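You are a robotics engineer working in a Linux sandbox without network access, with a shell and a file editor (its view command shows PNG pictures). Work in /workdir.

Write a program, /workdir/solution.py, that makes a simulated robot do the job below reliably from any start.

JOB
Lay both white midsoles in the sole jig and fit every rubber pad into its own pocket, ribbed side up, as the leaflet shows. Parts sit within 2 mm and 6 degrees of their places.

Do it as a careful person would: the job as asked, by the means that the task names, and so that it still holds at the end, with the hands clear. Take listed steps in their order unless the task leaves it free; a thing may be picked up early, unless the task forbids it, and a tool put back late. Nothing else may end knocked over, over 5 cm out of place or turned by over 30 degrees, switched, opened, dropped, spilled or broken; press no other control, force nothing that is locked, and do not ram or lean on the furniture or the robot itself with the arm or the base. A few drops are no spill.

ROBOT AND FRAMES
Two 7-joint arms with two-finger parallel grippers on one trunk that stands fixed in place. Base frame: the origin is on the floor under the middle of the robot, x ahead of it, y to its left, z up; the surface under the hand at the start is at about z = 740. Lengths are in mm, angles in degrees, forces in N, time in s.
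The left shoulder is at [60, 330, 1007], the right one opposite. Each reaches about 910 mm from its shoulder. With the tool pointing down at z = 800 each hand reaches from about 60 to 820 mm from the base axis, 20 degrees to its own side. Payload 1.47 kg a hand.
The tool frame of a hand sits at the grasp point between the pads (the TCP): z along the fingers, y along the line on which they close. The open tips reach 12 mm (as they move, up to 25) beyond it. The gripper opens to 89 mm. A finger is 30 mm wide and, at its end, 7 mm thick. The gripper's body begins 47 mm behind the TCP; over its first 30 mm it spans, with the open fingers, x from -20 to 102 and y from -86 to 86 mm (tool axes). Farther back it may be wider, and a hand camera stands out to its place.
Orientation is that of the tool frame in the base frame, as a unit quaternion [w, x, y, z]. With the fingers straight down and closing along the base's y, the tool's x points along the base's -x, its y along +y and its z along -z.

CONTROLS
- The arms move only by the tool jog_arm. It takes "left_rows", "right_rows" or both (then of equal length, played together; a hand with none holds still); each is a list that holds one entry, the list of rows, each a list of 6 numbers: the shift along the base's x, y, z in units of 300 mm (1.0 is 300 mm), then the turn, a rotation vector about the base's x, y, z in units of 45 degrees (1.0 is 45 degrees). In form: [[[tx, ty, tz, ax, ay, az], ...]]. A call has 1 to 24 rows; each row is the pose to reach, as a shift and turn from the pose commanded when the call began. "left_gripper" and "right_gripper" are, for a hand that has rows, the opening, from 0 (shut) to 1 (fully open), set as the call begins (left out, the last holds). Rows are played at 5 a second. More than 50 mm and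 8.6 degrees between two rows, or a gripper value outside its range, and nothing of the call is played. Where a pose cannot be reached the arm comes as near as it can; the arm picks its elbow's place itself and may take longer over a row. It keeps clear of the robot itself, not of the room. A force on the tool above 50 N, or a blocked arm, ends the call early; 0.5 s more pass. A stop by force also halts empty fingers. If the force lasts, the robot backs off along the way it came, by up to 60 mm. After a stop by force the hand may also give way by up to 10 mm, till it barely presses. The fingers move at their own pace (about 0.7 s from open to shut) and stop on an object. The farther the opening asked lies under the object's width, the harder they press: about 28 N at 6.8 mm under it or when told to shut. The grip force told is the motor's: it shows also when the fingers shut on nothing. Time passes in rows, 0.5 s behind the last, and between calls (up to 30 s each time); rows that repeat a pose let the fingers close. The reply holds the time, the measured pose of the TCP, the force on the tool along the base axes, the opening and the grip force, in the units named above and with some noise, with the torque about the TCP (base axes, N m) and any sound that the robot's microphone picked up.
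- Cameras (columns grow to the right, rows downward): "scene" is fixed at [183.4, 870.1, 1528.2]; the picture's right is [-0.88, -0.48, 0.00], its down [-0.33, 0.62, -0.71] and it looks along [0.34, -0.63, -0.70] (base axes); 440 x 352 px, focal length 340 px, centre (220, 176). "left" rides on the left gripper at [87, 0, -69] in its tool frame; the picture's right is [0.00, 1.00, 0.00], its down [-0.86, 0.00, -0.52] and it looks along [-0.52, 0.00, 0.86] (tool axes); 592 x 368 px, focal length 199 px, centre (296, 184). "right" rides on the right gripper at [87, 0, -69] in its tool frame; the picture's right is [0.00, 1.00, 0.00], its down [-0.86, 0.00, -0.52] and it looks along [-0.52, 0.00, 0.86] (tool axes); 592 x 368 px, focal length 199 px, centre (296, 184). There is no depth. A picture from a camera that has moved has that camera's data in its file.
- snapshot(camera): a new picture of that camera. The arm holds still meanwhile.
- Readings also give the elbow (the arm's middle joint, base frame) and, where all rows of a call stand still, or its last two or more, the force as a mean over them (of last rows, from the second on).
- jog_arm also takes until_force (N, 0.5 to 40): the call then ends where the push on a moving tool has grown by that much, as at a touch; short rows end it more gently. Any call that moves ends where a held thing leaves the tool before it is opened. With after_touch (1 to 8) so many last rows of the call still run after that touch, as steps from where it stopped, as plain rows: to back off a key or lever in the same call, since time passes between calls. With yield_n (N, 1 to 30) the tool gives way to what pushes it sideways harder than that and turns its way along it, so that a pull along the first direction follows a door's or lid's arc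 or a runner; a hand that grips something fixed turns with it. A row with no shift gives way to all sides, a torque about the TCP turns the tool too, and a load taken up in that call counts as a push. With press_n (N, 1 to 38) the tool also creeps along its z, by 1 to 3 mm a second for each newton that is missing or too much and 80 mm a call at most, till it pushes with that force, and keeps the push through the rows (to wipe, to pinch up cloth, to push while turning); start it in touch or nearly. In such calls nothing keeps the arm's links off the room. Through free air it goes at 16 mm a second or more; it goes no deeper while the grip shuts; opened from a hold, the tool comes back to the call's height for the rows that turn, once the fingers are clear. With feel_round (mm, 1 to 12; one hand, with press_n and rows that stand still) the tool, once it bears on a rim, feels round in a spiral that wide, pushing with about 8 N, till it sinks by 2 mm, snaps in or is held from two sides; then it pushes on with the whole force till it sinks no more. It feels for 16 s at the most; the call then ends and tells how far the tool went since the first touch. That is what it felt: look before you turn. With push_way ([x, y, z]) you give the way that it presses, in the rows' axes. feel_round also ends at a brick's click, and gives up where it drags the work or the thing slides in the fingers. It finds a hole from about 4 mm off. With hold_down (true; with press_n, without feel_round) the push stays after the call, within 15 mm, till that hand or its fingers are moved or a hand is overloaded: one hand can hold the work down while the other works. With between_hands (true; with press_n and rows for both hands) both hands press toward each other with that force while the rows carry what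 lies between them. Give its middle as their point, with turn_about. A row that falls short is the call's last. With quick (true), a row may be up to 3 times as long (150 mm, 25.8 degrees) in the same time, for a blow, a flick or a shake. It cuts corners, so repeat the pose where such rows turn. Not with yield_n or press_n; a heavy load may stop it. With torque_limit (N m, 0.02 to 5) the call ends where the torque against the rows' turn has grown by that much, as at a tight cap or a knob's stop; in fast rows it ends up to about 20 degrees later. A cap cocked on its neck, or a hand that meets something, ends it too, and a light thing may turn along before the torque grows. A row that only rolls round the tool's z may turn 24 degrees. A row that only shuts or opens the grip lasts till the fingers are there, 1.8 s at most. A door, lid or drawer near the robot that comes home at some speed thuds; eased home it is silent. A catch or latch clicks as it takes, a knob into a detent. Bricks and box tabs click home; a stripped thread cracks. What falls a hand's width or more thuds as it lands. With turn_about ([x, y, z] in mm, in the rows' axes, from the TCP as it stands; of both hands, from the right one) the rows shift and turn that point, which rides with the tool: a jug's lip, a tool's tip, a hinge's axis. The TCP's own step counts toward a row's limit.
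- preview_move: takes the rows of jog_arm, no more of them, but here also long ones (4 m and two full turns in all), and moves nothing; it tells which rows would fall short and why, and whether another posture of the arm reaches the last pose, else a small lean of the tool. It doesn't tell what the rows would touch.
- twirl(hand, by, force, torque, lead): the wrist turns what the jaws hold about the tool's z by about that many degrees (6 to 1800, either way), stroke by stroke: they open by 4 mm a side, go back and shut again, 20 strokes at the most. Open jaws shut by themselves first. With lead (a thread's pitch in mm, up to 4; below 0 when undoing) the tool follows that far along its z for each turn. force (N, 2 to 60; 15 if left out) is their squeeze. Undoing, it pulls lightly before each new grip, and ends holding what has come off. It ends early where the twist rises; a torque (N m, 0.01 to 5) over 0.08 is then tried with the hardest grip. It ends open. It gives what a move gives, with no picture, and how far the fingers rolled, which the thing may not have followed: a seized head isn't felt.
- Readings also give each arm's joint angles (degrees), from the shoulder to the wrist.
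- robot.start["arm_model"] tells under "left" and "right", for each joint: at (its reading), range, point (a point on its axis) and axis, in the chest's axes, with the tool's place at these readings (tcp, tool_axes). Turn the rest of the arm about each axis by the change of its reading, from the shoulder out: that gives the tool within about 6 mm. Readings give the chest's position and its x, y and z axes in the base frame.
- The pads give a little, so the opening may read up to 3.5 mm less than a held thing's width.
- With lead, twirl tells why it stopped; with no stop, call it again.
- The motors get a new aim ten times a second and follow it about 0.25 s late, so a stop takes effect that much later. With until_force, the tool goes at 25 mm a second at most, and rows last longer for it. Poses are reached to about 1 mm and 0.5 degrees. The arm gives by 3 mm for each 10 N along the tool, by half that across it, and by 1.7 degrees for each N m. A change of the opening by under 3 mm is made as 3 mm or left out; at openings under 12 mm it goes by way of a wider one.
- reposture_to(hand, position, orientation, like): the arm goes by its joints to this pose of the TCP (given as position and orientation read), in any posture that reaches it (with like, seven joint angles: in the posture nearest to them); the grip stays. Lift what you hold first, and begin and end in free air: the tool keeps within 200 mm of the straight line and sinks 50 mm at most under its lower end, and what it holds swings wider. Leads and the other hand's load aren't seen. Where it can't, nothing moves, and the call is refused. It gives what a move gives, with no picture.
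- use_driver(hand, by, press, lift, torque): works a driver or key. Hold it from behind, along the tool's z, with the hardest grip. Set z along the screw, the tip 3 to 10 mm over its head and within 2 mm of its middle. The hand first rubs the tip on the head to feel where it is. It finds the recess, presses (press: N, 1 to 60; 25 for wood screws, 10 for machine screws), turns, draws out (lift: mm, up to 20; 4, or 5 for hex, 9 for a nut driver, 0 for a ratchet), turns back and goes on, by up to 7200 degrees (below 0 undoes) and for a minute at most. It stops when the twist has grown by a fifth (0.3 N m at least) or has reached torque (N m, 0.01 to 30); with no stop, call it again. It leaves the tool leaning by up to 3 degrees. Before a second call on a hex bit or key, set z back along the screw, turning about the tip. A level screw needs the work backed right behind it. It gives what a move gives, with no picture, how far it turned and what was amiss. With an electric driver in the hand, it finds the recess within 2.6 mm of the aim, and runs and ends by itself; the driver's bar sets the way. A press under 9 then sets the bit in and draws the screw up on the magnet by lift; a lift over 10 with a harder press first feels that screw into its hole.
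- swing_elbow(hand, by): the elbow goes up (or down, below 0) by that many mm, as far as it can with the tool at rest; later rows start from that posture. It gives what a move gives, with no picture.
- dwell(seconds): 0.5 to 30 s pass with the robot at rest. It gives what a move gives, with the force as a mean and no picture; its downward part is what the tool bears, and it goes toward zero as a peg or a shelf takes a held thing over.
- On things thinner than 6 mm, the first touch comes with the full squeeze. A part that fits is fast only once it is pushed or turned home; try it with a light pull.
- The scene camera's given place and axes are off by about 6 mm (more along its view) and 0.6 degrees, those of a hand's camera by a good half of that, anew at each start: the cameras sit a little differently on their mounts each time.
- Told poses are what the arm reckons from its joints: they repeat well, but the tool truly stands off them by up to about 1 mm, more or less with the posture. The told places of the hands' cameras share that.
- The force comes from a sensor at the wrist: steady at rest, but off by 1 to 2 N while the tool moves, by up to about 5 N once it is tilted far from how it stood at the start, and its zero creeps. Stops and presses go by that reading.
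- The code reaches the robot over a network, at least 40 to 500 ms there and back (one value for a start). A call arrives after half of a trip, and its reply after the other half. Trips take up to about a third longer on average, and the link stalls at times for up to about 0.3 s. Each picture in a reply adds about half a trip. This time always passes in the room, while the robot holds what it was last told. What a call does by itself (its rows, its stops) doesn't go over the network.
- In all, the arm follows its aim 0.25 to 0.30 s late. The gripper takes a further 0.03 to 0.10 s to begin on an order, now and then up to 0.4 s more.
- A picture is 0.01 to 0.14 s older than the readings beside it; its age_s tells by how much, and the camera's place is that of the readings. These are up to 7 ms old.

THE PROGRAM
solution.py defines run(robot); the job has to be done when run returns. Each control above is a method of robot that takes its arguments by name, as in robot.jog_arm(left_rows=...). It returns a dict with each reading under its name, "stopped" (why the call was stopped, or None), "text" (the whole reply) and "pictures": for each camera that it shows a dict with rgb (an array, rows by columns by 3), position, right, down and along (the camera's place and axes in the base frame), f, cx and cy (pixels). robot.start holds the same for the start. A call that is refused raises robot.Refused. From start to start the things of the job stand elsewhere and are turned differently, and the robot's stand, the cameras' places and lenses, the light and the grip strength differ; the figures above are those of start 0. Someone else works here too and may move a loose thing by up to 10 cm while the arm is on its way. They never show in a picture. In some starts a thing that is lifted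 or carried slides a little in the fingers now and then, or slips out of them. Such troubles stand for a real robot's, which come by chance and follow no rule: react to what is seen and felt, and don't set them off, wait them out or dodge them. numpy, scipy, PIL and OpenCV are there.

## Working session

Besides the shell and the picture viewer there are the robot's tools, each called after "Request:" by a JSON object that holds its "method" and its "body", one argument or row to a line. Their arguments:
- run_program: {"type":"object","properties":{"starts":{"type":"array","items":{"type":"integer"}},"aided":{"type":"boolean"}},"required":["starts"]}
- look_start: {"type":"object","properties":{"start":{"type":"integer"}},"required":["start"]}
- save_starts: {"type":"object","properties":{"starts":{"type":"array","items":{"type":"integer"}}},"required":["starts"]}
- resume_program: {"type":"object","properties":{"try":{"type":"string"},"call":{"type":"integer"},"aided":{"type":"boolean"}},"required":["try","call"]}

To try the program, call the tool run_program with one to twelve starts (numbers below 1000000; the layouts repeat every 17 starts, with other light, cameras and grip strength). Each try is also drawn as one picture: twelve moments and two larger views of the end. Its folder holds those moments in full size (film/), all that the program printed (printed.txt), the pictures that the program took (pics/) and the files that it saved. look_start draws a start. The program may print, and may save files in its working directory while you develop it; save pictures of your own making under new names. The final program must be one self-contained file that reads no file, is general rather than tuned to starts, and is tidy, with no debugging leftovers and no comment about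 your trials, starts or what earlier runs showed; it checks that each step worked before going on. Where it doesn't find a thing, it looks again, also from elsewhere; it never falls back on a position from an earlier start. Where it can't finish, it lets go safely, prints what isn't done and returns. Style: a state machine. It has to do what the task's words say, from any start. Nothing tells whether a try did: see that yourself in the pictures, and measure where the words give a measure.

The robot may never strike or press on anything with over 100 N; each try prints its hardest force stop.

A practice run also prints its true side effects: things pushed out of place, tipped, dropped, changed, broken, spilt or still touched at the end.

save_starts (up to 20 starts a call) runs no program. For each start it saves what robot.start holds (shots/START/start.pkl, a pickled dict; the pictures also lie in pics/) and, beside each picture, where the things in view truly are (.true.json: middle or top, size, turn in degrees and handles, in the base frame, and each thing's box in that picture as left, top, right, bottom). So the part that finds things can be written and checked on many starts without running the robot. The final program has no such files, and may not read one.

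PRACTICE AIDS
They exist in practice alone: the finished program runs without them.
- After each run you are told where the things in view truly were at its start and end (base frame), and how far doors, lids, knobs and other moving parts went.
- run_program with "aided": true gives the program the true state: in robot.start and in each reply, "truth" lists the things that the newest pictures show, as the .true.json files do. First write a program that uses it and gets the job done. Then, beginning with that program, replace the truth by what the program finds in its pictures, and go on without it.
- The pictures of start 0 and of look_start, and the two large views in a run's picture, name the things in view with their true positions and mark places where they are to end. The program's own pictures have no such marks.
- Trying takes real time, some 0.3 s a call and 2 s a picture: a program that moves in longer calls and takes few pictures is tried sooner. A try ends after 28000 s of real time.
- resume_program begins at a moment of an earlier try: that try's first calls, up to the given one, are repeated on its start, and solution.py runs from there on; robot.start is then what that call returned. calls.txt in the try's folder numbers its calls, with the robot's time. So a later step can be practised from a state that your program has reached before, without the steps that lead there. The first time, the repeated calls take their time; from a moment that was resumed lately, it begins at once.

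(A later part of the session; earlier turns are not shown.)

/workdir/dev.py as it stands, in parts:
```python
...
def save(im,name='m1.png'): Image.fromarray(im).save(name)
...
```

View /workdir/m1.png

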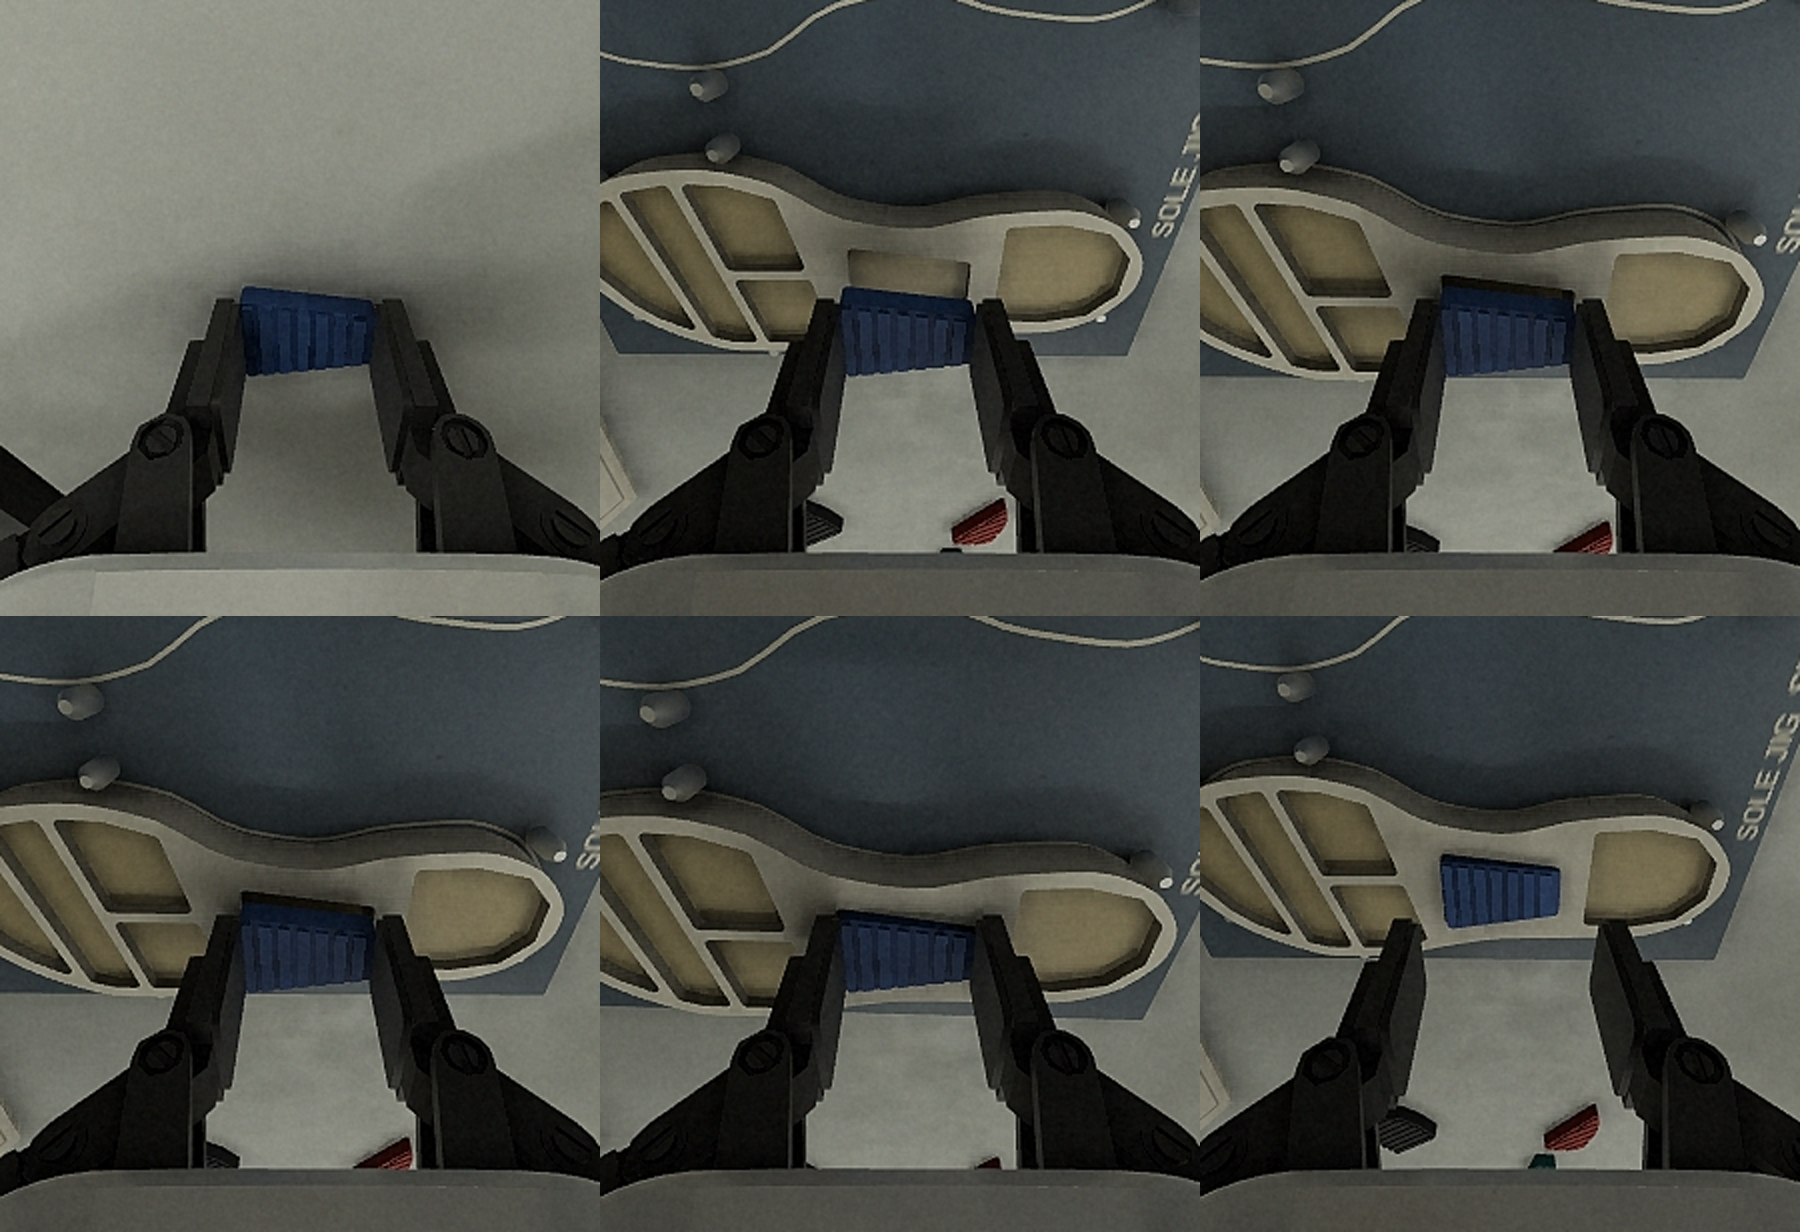

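```bash
mkdir -p /workdir/src && cd /workdir && cat > src/a_model.py <<'E'
"""Lays both midsoles in the sole jig and fits the twelve rubber pads, in the leaflet's order.

Lengths are in mm, angles in degrees. The place of a thing is [x, y, z of its foot, yaw, tilt about x, tilt about y].
"""
from collections import Counter, namedtuple
from functools import lru_cache
from itertools import product

import cv2
import numpy as np
from scipy.ndimage import gaussian_filter1d
from scipy.optimize import least_squares
from scipy.spatial.transform import Rotation

# ---------------------------------------------------------------- the parts

# Seen from above with the toe toward +y; side -1 is the mirror image. Polygons run clockwise.
SOLE = [(4.7, 104.8), (14.7, 102.9), (23.3, 97.4), (30.4, 90.1), (35.3, 81.2), (38.1, 71.4), (39.3, 61.2),
        (39.8, 51.0), (38.8, 40.9), (36.4, 31.0), (32.3, 21.7), (26.7, 13.1), (22.5, 3.8), (20.3, -6.2),
        (18.9, -16.3), (19.3, -26.5), (21.7, -36.4), (23.9, -46.3), (24.9, -56.5), (25.7, -66.7), (25.2, -76.9),
        (22.0, -86.6), (16.6, -95.2), (8.8, -101.8), (-0.9, -104.9), (-10.8, -102.6), (-18.9, -96.4),
        (-24.7, -88.0), (-28.1, -78.4), (-29.3, -68.3), (-29.4, -58.1), (-29.6, -47.9), (-29.7, -37.6),
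        (-29.9, -27.4), (-30.3, -17.2), (-31.9, -7.2), (-33.9, 2.8), (-36.4, 12.7), (-38.9, 22.6), (-39.8, 32.8),
        (-39.8, 43.0), (-39.4, 53.2), (-36.8, 63.0), (-32.6, 72.4), (-27.5, 81.2), (-21.1, 89.2), (-13.3, 95.7),
        (-4.9, 101.6)]
POCKETS = {
    'arch': [(-16.12, -41.43), (-22.16, 3.51), (10.72, 3.5), (4.66, -41.37)],
    'heel': [(-9.89, -98.91), (-20.07, -89.35), (-23.66, -71.84), (-22.62, -52.44), (19.23, -52.45),
             (20.18, -71.82), (16.63, -89.36), (6.47, -99.02)],
    'outer': [(-31.05, 11.21), (-34.96, 26.84), (-35.16, 39.15), (-3.29, 46.93), (-3.25, 18.14)],
    'inner': [(0.88, 19.21), (0.8, 48.11), (34.72, 56.49), (34.05, 41.78), (29.35, 26.34)],
    'toe': [(-29.48, 66.64), (-23.24, 79.29), (-15.99, 87.81), (2.92, 100.08), (8.8, 99.92), (16.58, 96.49),
            (26.33, 87.93), (29.67, 81.21)],
    'flex': [(-35.05, 43.19), (-34.84, 53.26), (-32.25, 61.83), (31.49, 77.7), (34.55, 60.54)]}
GROOVE_AT = {'arch': -1.85, 'heel': -58.2, 'outer': 39.0, 'inner': 48.0, 'toe': 93.5, 'flex': 70.5}
GROOVE_PITCH = 6.0
# Colour as a share of the table's.
COLOURS = {'arch': (0.25, 0.39, 0.71), 'heel': (0.21, 0.21, 0.21), 'outer': (0.52, 0.525, 0.545),
           'inner': (0.97, 0.49, 0.21), 'toe': (0.72, 0.25, 0.23), 'flex': (0.23, 0.52, 0.51)}
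# Grips as (x, y, line of closing). The first suits the part's seat, the others only serve to shift it.
GRIPS = {'sole': [(-4.0, -17.0, 0)],
         'arch': [(-5.7, -19.0, 90), (-5.7, -17.0, 0)],
         'heel': [(-1.7, -75.7, 90), (-1.7, -68.0, 0)],
         'outer': [(-18.3, 29.0, 103.9), (-19.0, 32.0, 0)],
         'inner': [(16.8, 37.7, 103.9), (17.5, 42.0, 0)],
         'toe': [(4.0, 86.5, 103.9), (0.0, 75.5, 13.9)],
         'flex': [(-0.3, 60.5, 103.9), (-0.3, 59.0, 10)]}
JIG_SIZE, JIG_HEIGHT, JIG_BED = (230.0, 250.0), 12.0, (-54.24, 1.62)
SOLE_HEIGHT, POCKET_DEPTH, PAD_HEIGHT, RIB_HEIGHT, PAD_PLAY, PAD_CORNER = 18.0, 5.0, 10.0, 1.2, 0.45, 1.5
LEAFLET_WIDTH, LEAFLET_DEPTH, LEAFLET_HEIGHT, LEAFLET_LEAN = 420.0, 193.0, 265.0, 63.0
LEAFLET_PATCHES = [[(-90, 35), (-65, 128), (42, 110), (18, 15)], [(83, 15), (83, 117), (177, 117), (177, 15)],
                   [(-190, 153), (-190, 225), (-105, 225), (-105, 153)]]
RED, GREEN, BLUE, GREY = range(4)
SIDES = (1, -1)


def heading(angle):
    return np.array([np.cos(np.radians(angle)), np.sin(np.radians(angle))])


def bearing(vector):
    return np.degrees(np.arctan2(vector[1], vector[0]))


def wrap(angle):
    return (angle + 180) % 360 - 180


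def turned(points, angle):
    c, s = heading(angle)
    return np.asarray(points, float) @ np.array([[c, s], [-s, c]])


def at_height(points, z):
    return np.column_stack([points, np.broadcast_to(z, len(points))])


def attitude(place):
    return Rotation.from_euler('ZXY', place[3:], degrees=True).as_matrix()


def to_world(place, points):
    return np.asarray(points, float) @ attitude(place).T + place[:3]


def flat_place(xy, z, yaw):
    return np.array([xy[0], xy[1], z, yaw, 0.0, 0.0])


def shifted(place, xy, z):
    """The level place at xy and z in the frame of another."""
    return flat_place(place[:2] + turned(xy, place[3]), place[2] + z, place[3])


def box(half_x, half_y):
    return np.array([(-half_x, -half_y), (-half_x, half_y), (half_x, half_y), (half_x, -half_y)], float)


def mirrored(polygon, side):
    return (np.array(polygon, float) * (side, 1))[::side]


def side_normals(polygon):
    along = np.roll(polygon, -1, 0) - polygon
    return along[:, ::-1] * (-1, 1) / np.linalg.norm(along, axis=1)[:, None]


def grown(polygon, by):
    after = side_normals(polygon)
    before = np.roll(after, 1, 0)
    return polygon + by * (before + after) / (1 + (before * after).sum(1))[:, None]


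def rounded(polygon, radius):
    after = side_normals(polygon)
    points = []
    for centre, first, last in zip(grown(polygon, -radius), np.roll(after, 1, 0), after):
        sweep = wrap(bearing(last) - bearing(first))
        steps = np.linspace(0, sweep, 2 + int(abs(sweep) / 25))
        points += [centre + radius * heading(bearing(first) + step) for step in steps]
    return np.array(points)


def along_outline(polygon, spacing, corner_gap=0.0):
    """Evenly spaced points on a polygon, and their outward normals."""
    ends = np.r_[0, np.cumsum(np.linalg.norm(np.roll(polygon, -1, 0) - polygon, axis=1))]
    way = np.arange(spacing / 2, ends[-1], spacing)
    edge = np.searchsorted(ends, way) - 1
    keep = np.minimum(way - ends[edge], ends[edge + 1] - way) >= corner_gap
    closed = np.vstack([polygon, polygon[:1]])
    points = np.column_stack([np.interp(way, ends, closed[:, k]) for k in (0, 1)])
    return points[keep], side_normals(polygon)[edge[keep]]


def depth_inside(polygon, points):
    """How far each point lies inside the polygon (negative outside)."""
    contour = np.asarray(polygon, np.float32)
    return np.array([cv2.pointPolygonTest(contour, (float(x), float(y)), True) for x, y in points])


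# An edge to be looked for in a picture. look: 'rise' or 'fall' of brightness along the normals, or a 'light' or
# 'dark' line. Where a wall faces the camera, the edge shows at the height `foot`.
Edge = namedtuple('Edge', 'points normals z foot channel look')
Grip = namedtuple('Grip', 'point line width')


class Shape:
    """One kind of part, in its own frame: what it looks like and how it is held."""

    def __init__(self, kind, side):
        self.kind, self.side = kind, side
        self.seat = np.zeros(2)
        {'jig': self._jig, 'sole': self._sole}.get(kind, self._pad)()
        self.radius = np.linalg.norm(self.outline, axis=1).max()
        self.grips = [self._grip(*grip) for grip in GRIPS.get(kind, [])]

    def _jig(self):
        self.outline, self.height = box(JIG_SIZE[0] / 2, JIG_SIZE[1] / 2), JIG_HEIGHT
        self.beds = [mirrored(np.add(SOLE, JIG_BED), side) for side in SIDES]
        self.edges = [Edge(*along_outline(bed, 3), JIG_HEIGHT, JIG_HEIGHT, RED, 'light') for bed in self.beds]
        self.rim = Edge(*along_outline(self.outline, 5, 5), JIG_HEIGHT, 0, RED, 'rise')

    def _sole(self):
        self.outline, self.height = mirrored(SOLE, self.side), SOLE_HEIGHT
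        self.seat = np.multiply(JIG_BED, (self.side, 1))
        self.pockets = {kind: mirrored(pocket, self.side) for kind, pocket in POCKETS.items()}
        self.rim = Edge(*along_outline(self.outline, 2.5), SOLE_HEIGHT, SOLE_HEIGHT, BLUE, 'fall')
        self.lips = {kind: Edge(*along_outline(pocket, 2, 1.5), SOLE_HEIGHT, SOLE_HEIGHT, BLUE, 'rise')
                     for kind, pocket in self.pockets.items()}
        self.edges = [self.rim, *self.lips.values()]

    def _pad(self):
        pocket = mirrored(POCKETS[self.kind], self.side)
        self.seat = (pocket.min(0) + pocket.max(0)) / 2
        self.outline, self.height = rounded(grown(pocket - self.seat, -PAD_PLAY), PAD_CORNER), PAD_HEIGHT
        colour = np.array(COLOURS[self.kind])
        self.dim, self.vivid = (colour.argmin(), colour.argmax()) if np.ptp(colour) > 0.1 else (GREY, GREY)
        rows = (GROOVE_AT[self.kind] - self.seat[1]) % GROOVE_PITCH + GROOVE_PITCH * np.arange(-5, 5)
        points = np.array(list(product(np.arange(-36.0, 36.0), rows)))
        between_ribs = np.minimum(*[depth_inside(self.outline, points + (0, dy)) for dy in (-2, 2)]) > 1.3
        self.grooves = points[between_ribs]
        shoulder = PAD_HEIGHT - RIB_HEIGHT
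        self.rim = Edge(*along_outline(self.outline, 0.8), shoulder, 0, self.dim, 'rise')
        middle = PAD_HEIGHT - RIB_HEIGHT / 2
        self.ribs = Edge(self.grooves, np.tile([0.0, 1.0], (len(self.grooves), 1)), middle, middle, self.vivid, 'dark')
        self.edges = [self.rim, self.ribs]

    def _grip(self, x, y, line):
        point = np.array([x * self.side, y]) - (0 if self.kind == 'sole' else self.seat)
        line = line * self.side
        local = turned(along_outline(self.outline, 0.5)[0] - point, -line)
        across = local[np.abs(local[:, 1]) < 15, 0]
        return Grip(point + heading(line) * (across.min() + across.max()) / 2, line, np.ptp(across))

    def footprint(self, place):
        return place[:2] + turned(self.outline, place[3])

    def solid(self, place):
        return to_world(place, np.vstack([at_height(self.outline, 0), at_height(self.outline, self.height)]))


@lru_cache(maxsize=None)
def shape_of(kind, side=1):
    return Shape(kind, side)

E
cat > src/b_vision.py <<'E'

# ---------------------------------------------------------------- seeing

Fit = namedtuple('Fit', 'place quality count misfit')


def fill(mask, polygon, value):
    cv2.fillPoly(mask, [np.round(np.clip(polygon, -2e4, 2e4) * 16).astype(np.int32)], value, cv2.LINE_8, 4)


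def blur(image, sigma):
    return cv2.GaussianBlur(image, (0, 0), sigma)


class Sheet:
    """A level square raster in the base frame; columns run along x, rows along y."""

    def __init__(self, centre, half, z, cell):
        self.cell, self.z, self.size = cell, z, 2 * int(half / cell) + 1
        self.origin = np.asarray(centre[:2], float) - cell * (self.size // 2)

    def points(self):
        x, y = np.meshgrid(*(start + self.cell * np.arange(self.size) for start in self.origin))
        return np.dstack([x, y, np.full_like(x, self.z)])

    def cells(self, xy):
        return (np.asarray(xy) - self.origin) / self.cell

    def xy(self, column, row):
        return self.origin + self.cell * np.array([column, row], float)


class View:
    """A picture with its camera, corrected for how the camera sits on its mount."""

    def __init__(self, picture, mount):
        rgb = picture['rgb'].astype(np.float32)
        self.planes = np.dstack([rgb, rgb.mean(2)])
        self.free = np.ones(rgb.shape[:2], np.uint8)
        self.focal, self.middle = picture['f'], np.array([picture['cx'], picture['cy']]) - 0.5
        axes = np.array([picture['right'], picture['down'], picture['along']], float)
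        self.told = np.array(picture['position'], float), Rotation.from_matrix(axes).as_matrix()
        self.eye, self.axes = self.camera(mount)

    def camera(self, mount):
        eye, axes = self.told
        return eye + mount[:3] @ axes, Rotation.from_rotvec(mount[3:], degrees=True).as_matrix() @ axes

    def local(self, points):
        return (points - self.eye) @ self.axes.T

    def project(self, points):
        local = self.local(points)
        return self.middle + self.focal * local[..., :2] / np.maximum(local[..., 2:], 1.0)

    def hide(self, solid, margin=2):
        """Marks what a convex solid covers as not to be used."""
        hull = cv2.convexHull(self.project(solid).astype(np.float32))[:, 0]
        cover = np.zeros_like(self.free)
        fill(cover, hull, 1)
        self.free[cv2.dilate(cover, np.ones((2 * margin + 1,) * 2, np.uint8)) > 0] = 0

    def sample(self, pixels, channel=None):
        grid = np.clip(pixels, -9, 9999).astype(np.float32)
        image = self.planes if channel is None else np.ascontiguousarray(self.planes[..., channel])
        values = cv2.remap(image, grid, None, cv2.INTER_CUBIC, borderMode=cv2.BORDER_REPLICATE)
        return np.maximum(values, 1.0), cv2.remap(self.free, grid, None, cv2.INTER_NEAREST) > 0

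    def from_above(self, sheet, slant=62):
        """The picture laid onto a level sheet, and where it is valid."""
        points = sheet.points()
        values, valid = self.sample(self.project(points))
        steep = np.linalg.norm(points[..., :2] - self.eye[:2], axis=2) < (self.eye[2] - sheet.z) * np.tan(np.radians(slant))
        return values, valid & steep

    def trace(self, edge, place, reach):
        """Looks for an edge within reach of where it should be: its points, pixels, pixel normals and weights."""
        normals = at_height(edge.normals, 0) @ attitude(place).T
        facing = ((self.eye - to_world(place, at_height(edge.points, edge.z))) * normals).sum(1) > 0
        points = at_height(edge.points, np.where(facing, edge.foot, edge.z))
        world = to_world(place, points)
        pixels = self.project(world)
        tangent = self.project(world + np.cross(attitude(place)[:, 2], normals) * 0.2) - pixels
        across = tangent[:, ::-1] * (1, -1) / (np.linalg.norm(tangent, axis=1)[:, None] + 1e-9)
        scale = ((self.project(world + normals * 0.2) - pixels) * across).sum(1) / 0.2
        across, scale = across * np.sign(scale)[:, None], np.abs(scale)
        limit = np.clip(reach * scale, 1.2, 20)
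        steps = np.arange(-np.ceil(limit.max()) - 4, np.ceil(limit.max()) + 4.1, 0.25)
        values, valid = self.sample(pixels[:, None] + steps[:, None] * across[:, None], edge.channel)
        if edge.look in ('rise', 'fall'):
            answer = gaussian_filter1d(values, 3.0, order=1) * (8 if edge.look == 'rise' else -8)
        else:
            sigma = 4 * np.clip(0.6 * np.median(scale), 0.8, 2)
            answer = gaussian_filter1d(values, sigma, order=2) * sigma ** 2 * (2 if edge.look == 'dark' else -2)
        answer /= values.mean(1, keepdims=True)
        spread = np.abs(steps) / limit[:, None]
        best = np.where(spread <= 1, answer * (1 - 0.4 * spread ** 2), -9).argmax(1)
        before, peak, after = (answer[np.arange(len(best)), best + k] for k in (-1, 0, 1))
        offset = steps[best] + 0.25 * np.clip((after - before) / (2 * np.maximum(2 * peak - before - after, 1e-9)), -1, 1)
        seen = (valid | (np.abs(steps) > np.minimum(limit, 3)[:, None] + 1)).all(1) & valid[np.arange(len(best)), best]
        weight = np.clip((peak - 0.015) / 0.05, 0, 1)
        return [part[seen] for part in (points, pixels + offset[:, None] * across, across, weight, scale)]


def fit_edges(views, edges, start, spread, reaches):
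    """Moves a model from start until its edges meet those in the pictures; spread is the doubt in each number."""
    place, spread = np.array(start, float), np.maximum(np.array(spread, float), 1e-4)

    def traced(reach):
        return [[np.concatenate(part) for part in zip(*(view.trace(edge, place, reach) for edge in edges))]
                for view in views]

    def gaps(found, at):
        return np.concatenate([((view.project(to_world(at, points)) - pixels) * across).sum(1)
                               for view, (points, pixels, across, _, _) in zip(views, found)])

    for reach in reaches:
        found = traced(reach)
        weight, scale = (np.concatenate([part[k] for part in found]) for k in (3, 4))
        if weight.sum() < 12:
            return Fit(place, 0.0, len(weight), 9.0)
        for _ in range(3):
            gap = gaps(found, place)
            slope = np.column_stack([(gaps(found, place + step) - gap) / 0.01 for step in 0.01 * np.eye(6)])
            trust = weight / (1 + (gap / np.maximum(0.3 * reach * scale, 0.4)) ** 2) * 100 / weight.sum()
            place = place - np.linalg.solve(slope.T @ (slope * trust[:, None]) + np.diag(spread ** -2),
                                            slope.T @ (trust * gap) + (place - start) * spread ** -2)
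    found = traced(2.2)
    weight, scale = (np.concatenate([part[k] for part in found]) for k in (3, 4))
    if weight.sum() < 12:
        return Fit(place, 0.0, len(weight), 9.0)
    gap = np.abs(gaps(found, place)) / np.minimum(np.maximum(scale, 1.3), 99)
    return Fit(place, float(np.mean((gap < 0.6) & (weight > 0.3))), len(gap),
               float(np.average(np.minimum(gap, 1.2) ** 2, weights=weight)))


def band_pass(image, valid, fine, coarse):
    mask = valid.astype(np.float32)
    return mask * (blur(image * mask, fine) / (blur(mask, fine) + 1e-6)
                   - blur(image * mask, coarse) / (blur(mask, coarse) + 1e-6))


@lru_cache(maxsize=None)
def pattern(shape, cell, coarse):
    """How a part looks from above after band_pass, and the area that counts; drawn four times finer."""
    sheet = Sheet((0, 0), shape.radius + 4 * coarse, 0, cell / 4)
    image, area = np.zeros((2, sheet.size, sheet.size), np.float32)
    outline = sheet.cells(shape.outline)
    if shape.kind == 'jig':
        fill(image, outline, -0.5)
        for bed in shape.beds:
            fill(image, sheet.cells(grown(bed, 0.9)), 0.5)
            fill(image, sheet.cells(grown(bed, -0.9)), -0.5)
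    elif shape.kind == 'sole':
        fill(image, outline, 0.4)
        for pocket in shape.pockets.values():
            fill(image, sheet.cells(pocket), -0.2)
    else:
        fill(image, outline, -0.5)
        for point in shape.grooves:
            fill(image, sheet.cells(point + box(0.5, 0.9)), -1.0)
    fill(area, outline, 1)
    area = cv2.dilate(area, cv2.getStructuringElement(cv2.MORPH_ELLIPSE, (2 * int(1.2 * coarse / sheet.cell) + 1,) * 2))
    return (blur(image, 3.5) - blur(image, coarse / sheet.cell)) * area, area


def match(view, shape, sheet, yaws, coarse, channel, slant=62):
    """Slides and turns a part's pattern over the picture: (score, place) for each yaw, the best first."""
    values, valid = view.from_above(sheet, slant)
    image = np.clip(band_pass(np.log(values[..., channel]), valid, 0.7, coarse / sheet.cell), -0.25, 0.25)
    fine, area = pattern(shape, sheet.cell, coarse)
    half = int((shape.radius + 1.5 * coarse) / sheet.cell)
    results = []
    for yaw in yaws:
        c, s = 4 * heading(yaw)
        warp = np.array([[c, s, len(fine) // 2 - half * (c + s)], [-s, c, len(fine) // 2 - half * (c - s)]])
        kernel, support = (cv2.warpAffine(part, warp, (2 * half + 1,) * 2, flags=cv2.INTER_LINEAR | cv2.WARP_INVERSE_MAP)
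                           for part in (fine, area))
        energy = cv2.filter2D(image ** 2 + 1e-4, -1, support, borderType=cv2.BORDER_CONSTANT)
        score = cv2.filter2D(image, -1, kernel, borderType=cv2.BORDER_CONSTANT)
        score /= np.sqrt(np.maximum(energy, 1e-4 * support.sum()) * (kernel ** 2).sum())
        _, best, _, cell = cv2.minMaxLoc(score)
        results.append((best, flat_place(sheet.xy(*cell), sheet.z - shape.height, yaw)))
    return sorted(results, key=lambda result: -result[0])

E
cat > build.py <<'E'
import sys,glob
parts=sorted(glob.glob('/workdir/src/[a-h]_*.py'))
core=''.join(open(p).read() for p in parts)
open('/workdir/core.py','w').write(core)
if len(sys.argv)>1:
    extra=''.join(open(p).read() for p in sys.argv[1:] if p!='final')
    open('/workdir/solution.py','w').write(core+extra)
E
python build.py && cat > t2.py <<'E'
from core import *
import pickle, time
import dev
L=pickle.load(open('runs/005_start15/log.pkl','rb'));T=pickle.load(open('runs/005_start15/T.pkl','rb'))
Q,D,K=pickle.load(open('jig_outline.pkl','rb'))
def hand_hide(v):
    m=np.ones_like(v.free); m[215:,:]=0; v.free&=m
flip={('outer ball pad','right'),('inner ball pad','left'),('flex pad','left'),('toe pad','right')}
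for k in POCKETS: print(k,[ (np.round(g.point,1).tolist(),round(g.width,1)) for g in shape_of(k).grips], np.round(np.ptp(shape_of(k).outline,axis=0),1))
for name in ['heel pad','arch plate','outer ball pad','inner ball pad','flex pad','toe pad']:
    kind=name.split()[0]; offs=[]; res=[]
    for l in [l for l in L if l['tag']==name]:
        h=l['hand']; t=[t for t in T if t['name']==name and (t['centre'][1]>60)==(h=='left')][0]
        v=View(l['pic'],D[h]); hand_hide(v)
        sh=shape_of(kind,-1 if (name,h) in flip else 1)
        f=fit_edges([v],[sh.rim],flat_place(t['centre'],740,t['yaw']),[3,3,0,5,0,0],(2.5,1.5,1))
        pts,pix,ac,w,sc=v.trace(sh.ribs,f.place,2.5)
        o=np.median(((pix-v.project(to_world(f.place,pts)))*ac).sum(1)/sc); offs.append(o)
        pts,pix,ac,w,sc=v.trace(sh.rim,f.place,1.5)
        g=((pix-v.project(to_world(f.place,pts)))*ac).sum(1)/sc
        print(kind,h,np.round(f.place[[0,1,3]]-[*t['centre'][:2],t['yaw']],2),round(f.quality,2),f.count,round(f.misfit,3),'groove',round(o,2),'rim top',np.round(np.median(g[pts[:,2]>1]),2),'foot',np.round(np.median(g[pts[:,2]<1]),2) if (pts[:,2]<1).any() else None)
    print(kind,'groove at',GROOVE_AT[kind]+np.median(offs))
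E
python t2.py
```

```text
arch [([0.0, 0.0], np.float64(44.0)), ([0.0, 2.0], np.float64(30.4))] [31.4 44. ]
heel [([0.0, 0.0], np.float64(45.7)), ([0.0, 7.7], np.float64(42.9))] [42.9 45.7]
outer [([0.9, -0.2], np.float64(27.2)), ([0.0, 2.9], np.float64(31.0))] [31.  33.8]
inner [([-0.9, -0.2], np.float64(27.2)), ([-0.1, 4.1], np.float64(32.9))] [32.9 35.2]
toe [([3.7, 4.1], np.float64(23.7)), ([0.5, -7.7], np.float64(57.3))] [55.7 31.6]
flex [([-0.1, 0.4], np.float64(16.5)), ([-1.0, -1.6], np.float64(70.2))] [68.3 32.6]
heel left [-0.92  0.11  0.58] 1.0 195 0.03 groove -0.22 rim top -0.14 foot None
heel left [-0.95  0.24  0.47] 1.0 195 0.04 groove -0.21 rim top -0.13 foot None
heel left [-1.06  0.38  0.48] 1.0 195 0.017 groove -0.31 rim top -0.12 foot 0.0
heel left [-0.74  0.32  0.51] 1.0 195 0.016 groove -0.33 rim top -0.07 foot None
heel left [-0.86  0.04  0.75] 0.99 168 0.059 groove -0.01 rim top -0.31 foot -0.1
heel groove at -58.42063379737913
arch left [-0.69 -0.03 -0.4 ] 1.0 172 0.015 groove -0.22 rim top -0.04 foot 0.02
arch left [-0.54  0.08 -0.46] 1.0 172 0.017 groove 0.08 rim top -0.04 foot None
arch left [-0.57  0.61 -0.38] 0.97 172 0.061 groove 0.24 rim top 0.02 foot 0.0
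arch left [-0.61  0.5  -0.42] 1.0 172 0.013 groove -0.04 rim top -0.06 foot -0.02
arch left [-0.35  0.22 -0.47] 1.0 169 0.035 groove 0.4 rim top -0.11 foot -0.12
arch right [-0.42 -0.14  0.2 ] 1.0 172 0.041 groove -0.45 rim top -0.12 foot None
arch right [-0.67 -0.13  0.24] 0.99 172 0.04 groove -0.34 rim top -0.05 foot None
arch right [-0.3  -0.15  0.2 ] 1.0 172 0.032 groove -0.45 rim top -0.09 foot None
arch right [-0.24 -0.51  0.09] 1.0 172 0.029 groove -0.39 rim top -0.12 foot -0.05
arch right [-0.15  0.01  0.15] 0.98 172 0.088 groove -0.59 rim top -0.27 foot -0.15
arch groove at -2.1310148906299013
outer left [-0.34  0.47  0.46] 0.92 141 0.121 groove -0.53 rim top 0.02 foot 0.06
outer left [-0.35  0.66  0.45] 0.86 141 0.195 groove -0.5 rim top -0.01 foot 0.6
outer left [0.1  0.89 0.64] 0.82 141 0.268 groove -0.22 rim top 0.08 foot 0.15
outer left [-0.32  1.02  0.44] 0.93 141 0.124 groove -0.52 rim top 0.06 foot None
outer left [-0.06  0.2   0.62] 0.89 141 0.184 groove -0.13 rim top -0.1 foot -0.1
outer right [-0.26  0.12 -0.22] 0.89 141 0.173 groove -0.72 rim top 0.06 foot None
outer right [-0.08  0.22 -0.35] 0.82 141 0.259 groove -0.76 rim top 0.05 foot None
outer right [-0.07 -0.08 -0.43] 0.78 141 0.281 groove -0.71 rim top 0.07 foot None
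outer right [-0.18 -0.1  -0.44] 0.84 141 0.248 groove -0.6 rim top 0.05 foot None
outer right [-0.27  0.31 -0.12] 0.94 141 0.087 groove -1.22 rim top -0.06 foot -0.05
outer groove at 38.430144548080015
inner left [ 0.07  0.09 -0.57] 0.97 147 0.039 groove -1.25 rim top -0.04 foot 0.0
inner left [ 0.17  0.5  -0.62] 0.97 147 0.044 groove -1.18 rim top 0.03 foot 0.03
inner left [-0.16 -0.16 -0.25] 0.99 147 0.04 groove -1.59 rim top -0.15 foot -0.1
inner right [-0.53 -0.71 -0.11] 0.97 147 0.048 groove -0.95 rim top -0.1 foot None
inner right [-0.52 -0.49 -0.3 ] 0.97 147 0.05 groove -0.89 rim top -0.05 foot None
inner right [-0.32 -0.67  0.23] 0.97 147 0.059 groove -0.84 rim top -0.11 foot None
inner right [-0.44 -0.57 -0.05] 0.98 147 0.079 groove -0.97 rim top -0.2 foot None
inner right [-0.3  -0.58  0.01] 0.92 147 0.123 groove -1.25 rim top -0.41 foot -0.16
inner groove at 46.929319480180816
flex left [-0.25  0.49  0.39] 0.99 209 0.035 groove -0.58 rim top -0.06 foot -0.03
flex left [-0.04  0.53  0.37] 0.89 209 0.113 groove -0.6 rim top -0.04 foot -0.11
flex left [-0.21  0.85  0.51] 0.99 209 0.023 groove -0.22 rim top -0.02 foot -0.0
flex left [-0.1   0.88  0.48] 1.0 209 0.014 groove -0.49 rim top 0.0 foot 0.0
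flex left [-0.24  0.32  0.44] 1.0 176 0.014 groove -0.72 rim top -0.05 foot -0.03
flex right [-0.43 -0.81  0.5 ] 0.98 209 0.059 groove -0.77 rim top -0.14 foot -0.12
flex right [-0.25 -0.7   0.52] 0.92 209 0.107 groove -0.68 rim top -0.09 foot -0.01
flex right [-0.34 -0.83  0.5 ] 0.94 209 0.079 groove -0.78 rim top -0.12 foot -0.24
flex right [-0.47 -0.7   0.49] 0.99 209 0.065 groove -0.66 rim top -0.09 foot -0.17
flex right [-0.21 -0.64  0.46] 0.92 200 0.115 groove -1.19 rim top -0.19 foot -0.07
flex groove at 69.8307321470962
toe left [-0.58 -0.08 -0.07] 0.87 169 0.177 groove -0.19 rim top -0.01 foot None
toe left [-0.54  0.37 -0.28] 0.95 169 0.081 groove 0.04 rim top -0.02 foot -0.0
toe left [-0.44  0.31 -0.3 ] 0.71 169 0.33 groove -0.31 rim top 0.02 foot 0.73
toe left [-0.68  0.57 -0.17] 0.91 169 0.134 groove -0.33 rim top 0.08 foot 0.07
toe left [-0.44  0.21 -0.28] 0.99 169 0.04 groove 0.23 rim top -0.15 foot -0.12
toe right [ 0.03 -0.88 -0.53] 0.98 169 0.036 groove -0.59 rim top -0.13 foot None
toe right [-0.06 -0.88 -0.3 ] 1.0 169 0.034 groove -0.61 rim top -0.13 foot -0.13
toe right [-0.03 -0.96 -0.26] 0.99 169 0.043 groove -0.51 rim top -0.15 foot None
toe right [-0.12 -1.01 -0.43] 1.0 169 0.032 groove -0.38 rim top -0.16 foot -0.09
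toe right [-0.1  -0.79  0.11] 0.86 169 0.145 groove -1.12 rim top -0.48 foot -0.18
toe groove at 93.14576779078816
```

```bash
cd /workdir && cat > viz.py <<'E'
from core import *
import dev
def overlay(v,edges,place,reach=2.2,k=5,half=55,gain=1.5):
    c=np.round(v.project(to_world(place,[[0,0,5]]))[0]).astype(int)
    M=np.array([[k,0,-(c[0]-half)*k],[0,k,-(c[1]-half)*k]],float)
    im=cv2.warpAffine(np.clip(v.planes[...,:3]*gain*(0.6+0.4*v.free[...,None]),0,255).astype(np.uint8),M,(2*half*k,2*half*k),flags=cv2.INTER_CUBIC)
    for e in edges:
        pts,pix,ac,w,sc=v.trace(e,place,reach)
        for a,b,ww in zip(v.project(to_world(place,pts)),pix,w):
            A=tuple(np.round(M@[*a,1]).astype(int).tolist());B=tuple(np.round(M@[*b,1]).astype(int).tolist())
            cv2.line(im,A,B,(255,255,0) if ww>.3 else (255,0,255),1); cv2.circle(im,A,1,(0,255,0),-1)
    return im
E
cat > t3.py <<'E'
from viz import *
import pickle
L=pickle.load(open('runs/005_start15/log.pkl','rb'));T=pickle.load(open('runs/005_start15/T.pkl','rb'))
Q,D,K=pickle.load(open('jig_outline.pkl','rb'))
flip={('outer ball pad','right'),('inner ball pad','left'),('flex pad','left'),('toe pad','right')}
ims=[]
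for i in (32,30,39,27,75,62):
    l=L[i]; name=l['tag']; kind=name.split()[0]
    h=l['hand']; t=[t for t in T if t['name']==name and (t['centre'][1]>60)==(h=='left')][0]
    v=View(l['pic'],D[h]); sh=shape_of(kind,-1 if (name,h) in flip else 1)
    f=fit_edges([v],[sh.rim],flat_place(t['centre'],740,t['yaw']),[3,3,0,5,0,0],(2.5,1.5,1))
    ims.append(overlay(v,sh.edges,f.place,k=4,half=75))
dev.save(dev.grid(ims,3))
E
python t3.py
```

```text
(no output)
```

View /workdir/m1.png

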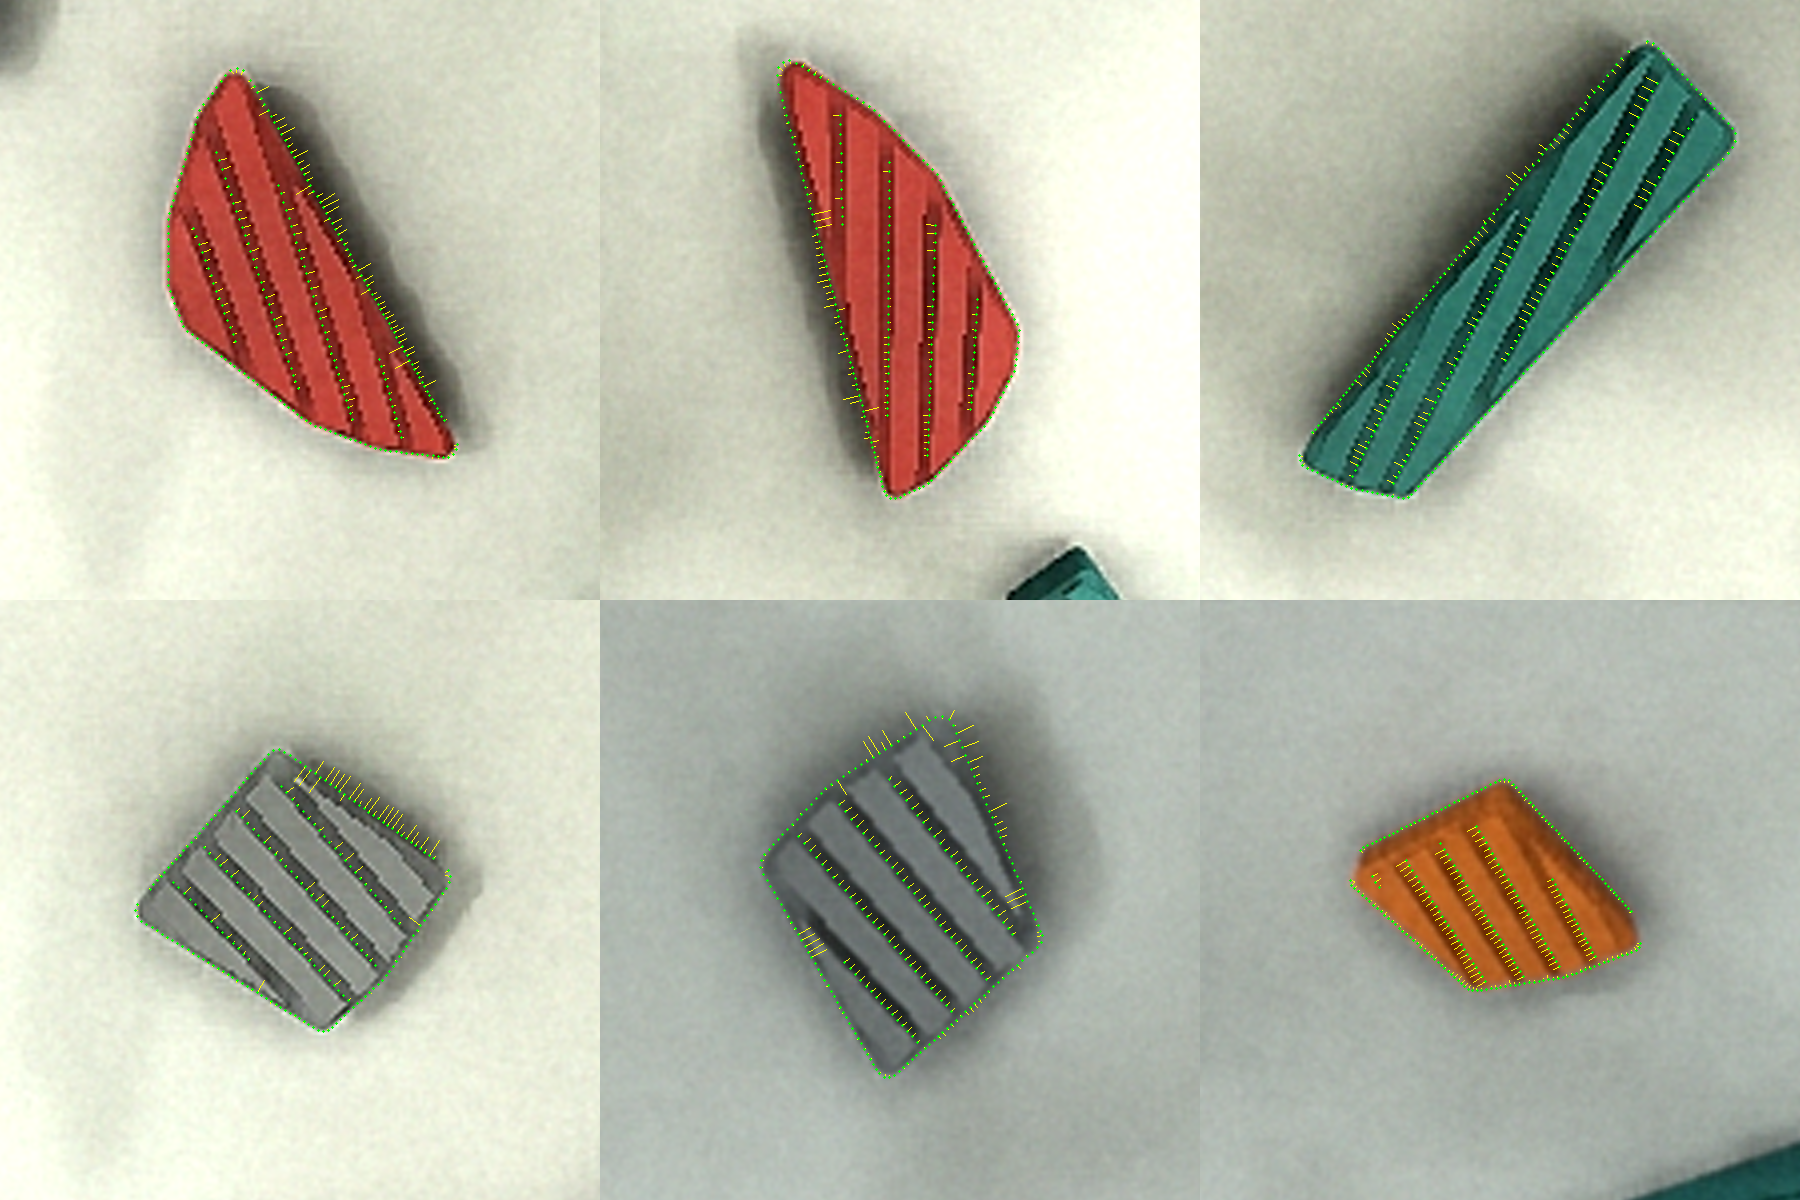

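```bash
cd /workdir && python - <<'E'
import re
p='src/a_model.py'; s=open(p).read()
s=s.replace("GROOVE_AT = {'arch': -1.85, 'heel': -58.2, 'outer': 39.0, 'inner': 48.0, 'toe': 93.5, 'flex': 70.5}","GROOVE_AT = {'arch': -2.15, 'heel': -58.45, 'outer': 38.4, 'inner': 46.95, 'toe': 93.15, 'flex': 69.85}")
s=s.replace("RED, GREEN, BLUE, GREY = range(4)","RED, GREEN, BLUE, GREY = *np.eye(3), np.full(3, 1 / 3)")
s=s.replace("""        self.dim, self.vivid = (colour.argmin(), colour.argmax()) if np.ptp(colour) > 0.1 else (GREY, GREY)
""","""        dim, self.vivid = np.eye(3)[[colour.argmin(), colour.argmax()]] if np.ptp(colour) > 0.1 else (1.5 * GREY, GREY)
        self.against_table = dim - 0.5 * self.vivid
""")
s=s.replace("shoulder, 0, self.dim, 'rise')","shoulder, 0, self.against_table, 'rise')")
open(p,'w').write(s)
p='src/b_vision.py'; s=open(p).read()
s=s.replace("""        rgb = picture['rgb'].astype(np.float32)
        self.planes = np.dstack([rgb, rgb.mean(2)])
        self.free = np.ones(rgb.shape[:2], np.uint8)
""","""        self.rgb = picture['rgb'].astype(np.float32)
        self.free = np.ones(self.rgb.shape[:2], np.uint8)
""")
s=s.replace("""    def sample(self, pixels, channel=None):
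        grid = np.clip(pixels, -9, 9999).astype(np.float32)
        image = self.planes if channel is None else np.ascontiguousarray(self.planes[..., channel])
        values = cv2.remap(image, grid,""","""    def sample(self, pixels):
        grid = np.clip(pixels, -9, 9999).astype(np.float32)
        values = cv2.remap(self.rgb, grid,""")
s=s.replace("""        values, valid = self.sample(pixels[:, None] + steps[:, None] * across[:, None], edge.channel)
""","""        colours, valid = self.sample(pixels[:, None] + steps[:, None] * across[:, None])
        values = colours @ edge.channel / colours.mean((1, 2))[:, None]
""")
s=s.replace("""        answer /= values.mean(1, keepdims=True)
""","")
s=s.replace("np.log(values[..., channel])","np.log(values @ channel.astype(np.float32))")
open(p,'w').write(s)
E
sed -i 's/v.planes\[...,:3\]/v.rgb/' viz.py; python build.py; cat > t4.py <<'E'
from viz import *
import core, pickle
L=pickle.load(open('runs/005_start15/log.pkl','rb'));T=pickle.load(open('runs/005_start15/T.pkl','rb'))
Q,D,K=pickle.load(open('jig_outline.pkl','rb'))
flip={('outer ball pad','right'),('inner ball pad','left'),('flex pad','left'),('toe pad','right')}
for play,corner in ((.45,1.5),(.55,1.5),(.55,1.0),(.55,2),(.65,1.5)):
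  core.PAD_PLAY=play; core.PAD_CORNER=corner; shape_of.cache_clear(); out=[]
  for name in ['heel pad','arch plate','outer ball pad','inner ball pad','flex pad','toe pad']:
    kind=name.split()[0]; m=[]; m2=[]
    for l in [l for l in L if l['tag']==name]:
        h=l['hand']; t=[t for t in T if t['name']==name and (t['centre'][1]>60)==(h=='left')][0]
        v=View(l['pic'],D[h]); v.free[215:]=0
        sh=shape_of(kind,-1 if (name,h) in flip else 1)
        f=fit_edges([v],sh.edges,flat_place(t['centre'],740,t['yaw']),[3,3,0,5,0,0],(2.5,1.5,1)); m.append(f.misfit)
        f=fit_edges([v],sh.edges,flat_place(t['centre'],740,t['yaw']+180),[3,3,0,5,0,0],(2.5,1.5,1)); m2.append(f.misfit)
    out.append((kind,round(np.mean(m),3)))
    if (play,corner)==(.55,1.5): print(kind,np.round(m,3),np.round(m2,3))
  print(play,corner,[(k,float(x)) for k,x in out])
E
python t4.py
```

```text
0.45 1.5 [('heel', 0.149), ('arch', 0.076), ('outer', 0.16), ('inner', 0.06), ('flex', 0.077), ('toe', 0.095)]
heel [0.094 0.213 0.158 0.165 0.079] [0.629 0.736 0.686 0.695 0.569]
arch [0.094 0.106 0.113 0.08  0.119 0.018 0.022 0.027 0.016 0.059] [0.715 0.722 0.684 0.717 0.724 0.998 0.979 0.974 0.988 1.01 ]
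outer [0.14  0.219 0.239 0.153 0.156 0.149 0.19  0.177 0.173 0.158] [0.557 0.575 0.605 0.607 0.66  0.535 0.531 0.518 0.552 0.346]
inner [0.086 0.068 0.087 0.02  0.015 0.02  0.022 0.053] [0.292 0.279 0.258 0.252 0.225 0.244 0.23  0.248]
flex [0.061 0.117 0.095 0.067 0.038 0.025 0.031 0.034 0.035 0.13 ] [0.205 0.219 0.265 0.236 0.13  0.162 0.159 0.174 0.193 0.171]
toe [0.07  0.11  0.133 0.07  0.083 0.027 0.035 0.028 0.025 0.212] [0.642 0.718 0.66  0.688 0.689 0.591 0.603 0.565 0.579 0.581]
0.55 1.5 [('heel', 0.142), ('arch', 0.065), ('outer', 0.175), ('inner', 0.046), ('flex', 0.063), ('toe', 0.079)]
0.55 1.0 [('heel', 0.142), ('arch', 0.069), ('outer', 0.18), ('inner', 0.053), ('flex', 0.067), ('toe', 0.091)]
0.55 2 [('heel', 0.141), ('arch', 0.063), ('outer', 0.181), ('inner', 0.044), ('flex', 0.062), ('toe', 0.08)]
0.65 1.5 [('heel', 0.146), ('arch', 0.069), ('outer', 0.198), ('inner', 0.043), ('flex', 0.065), ('toe', 0.084)]
```

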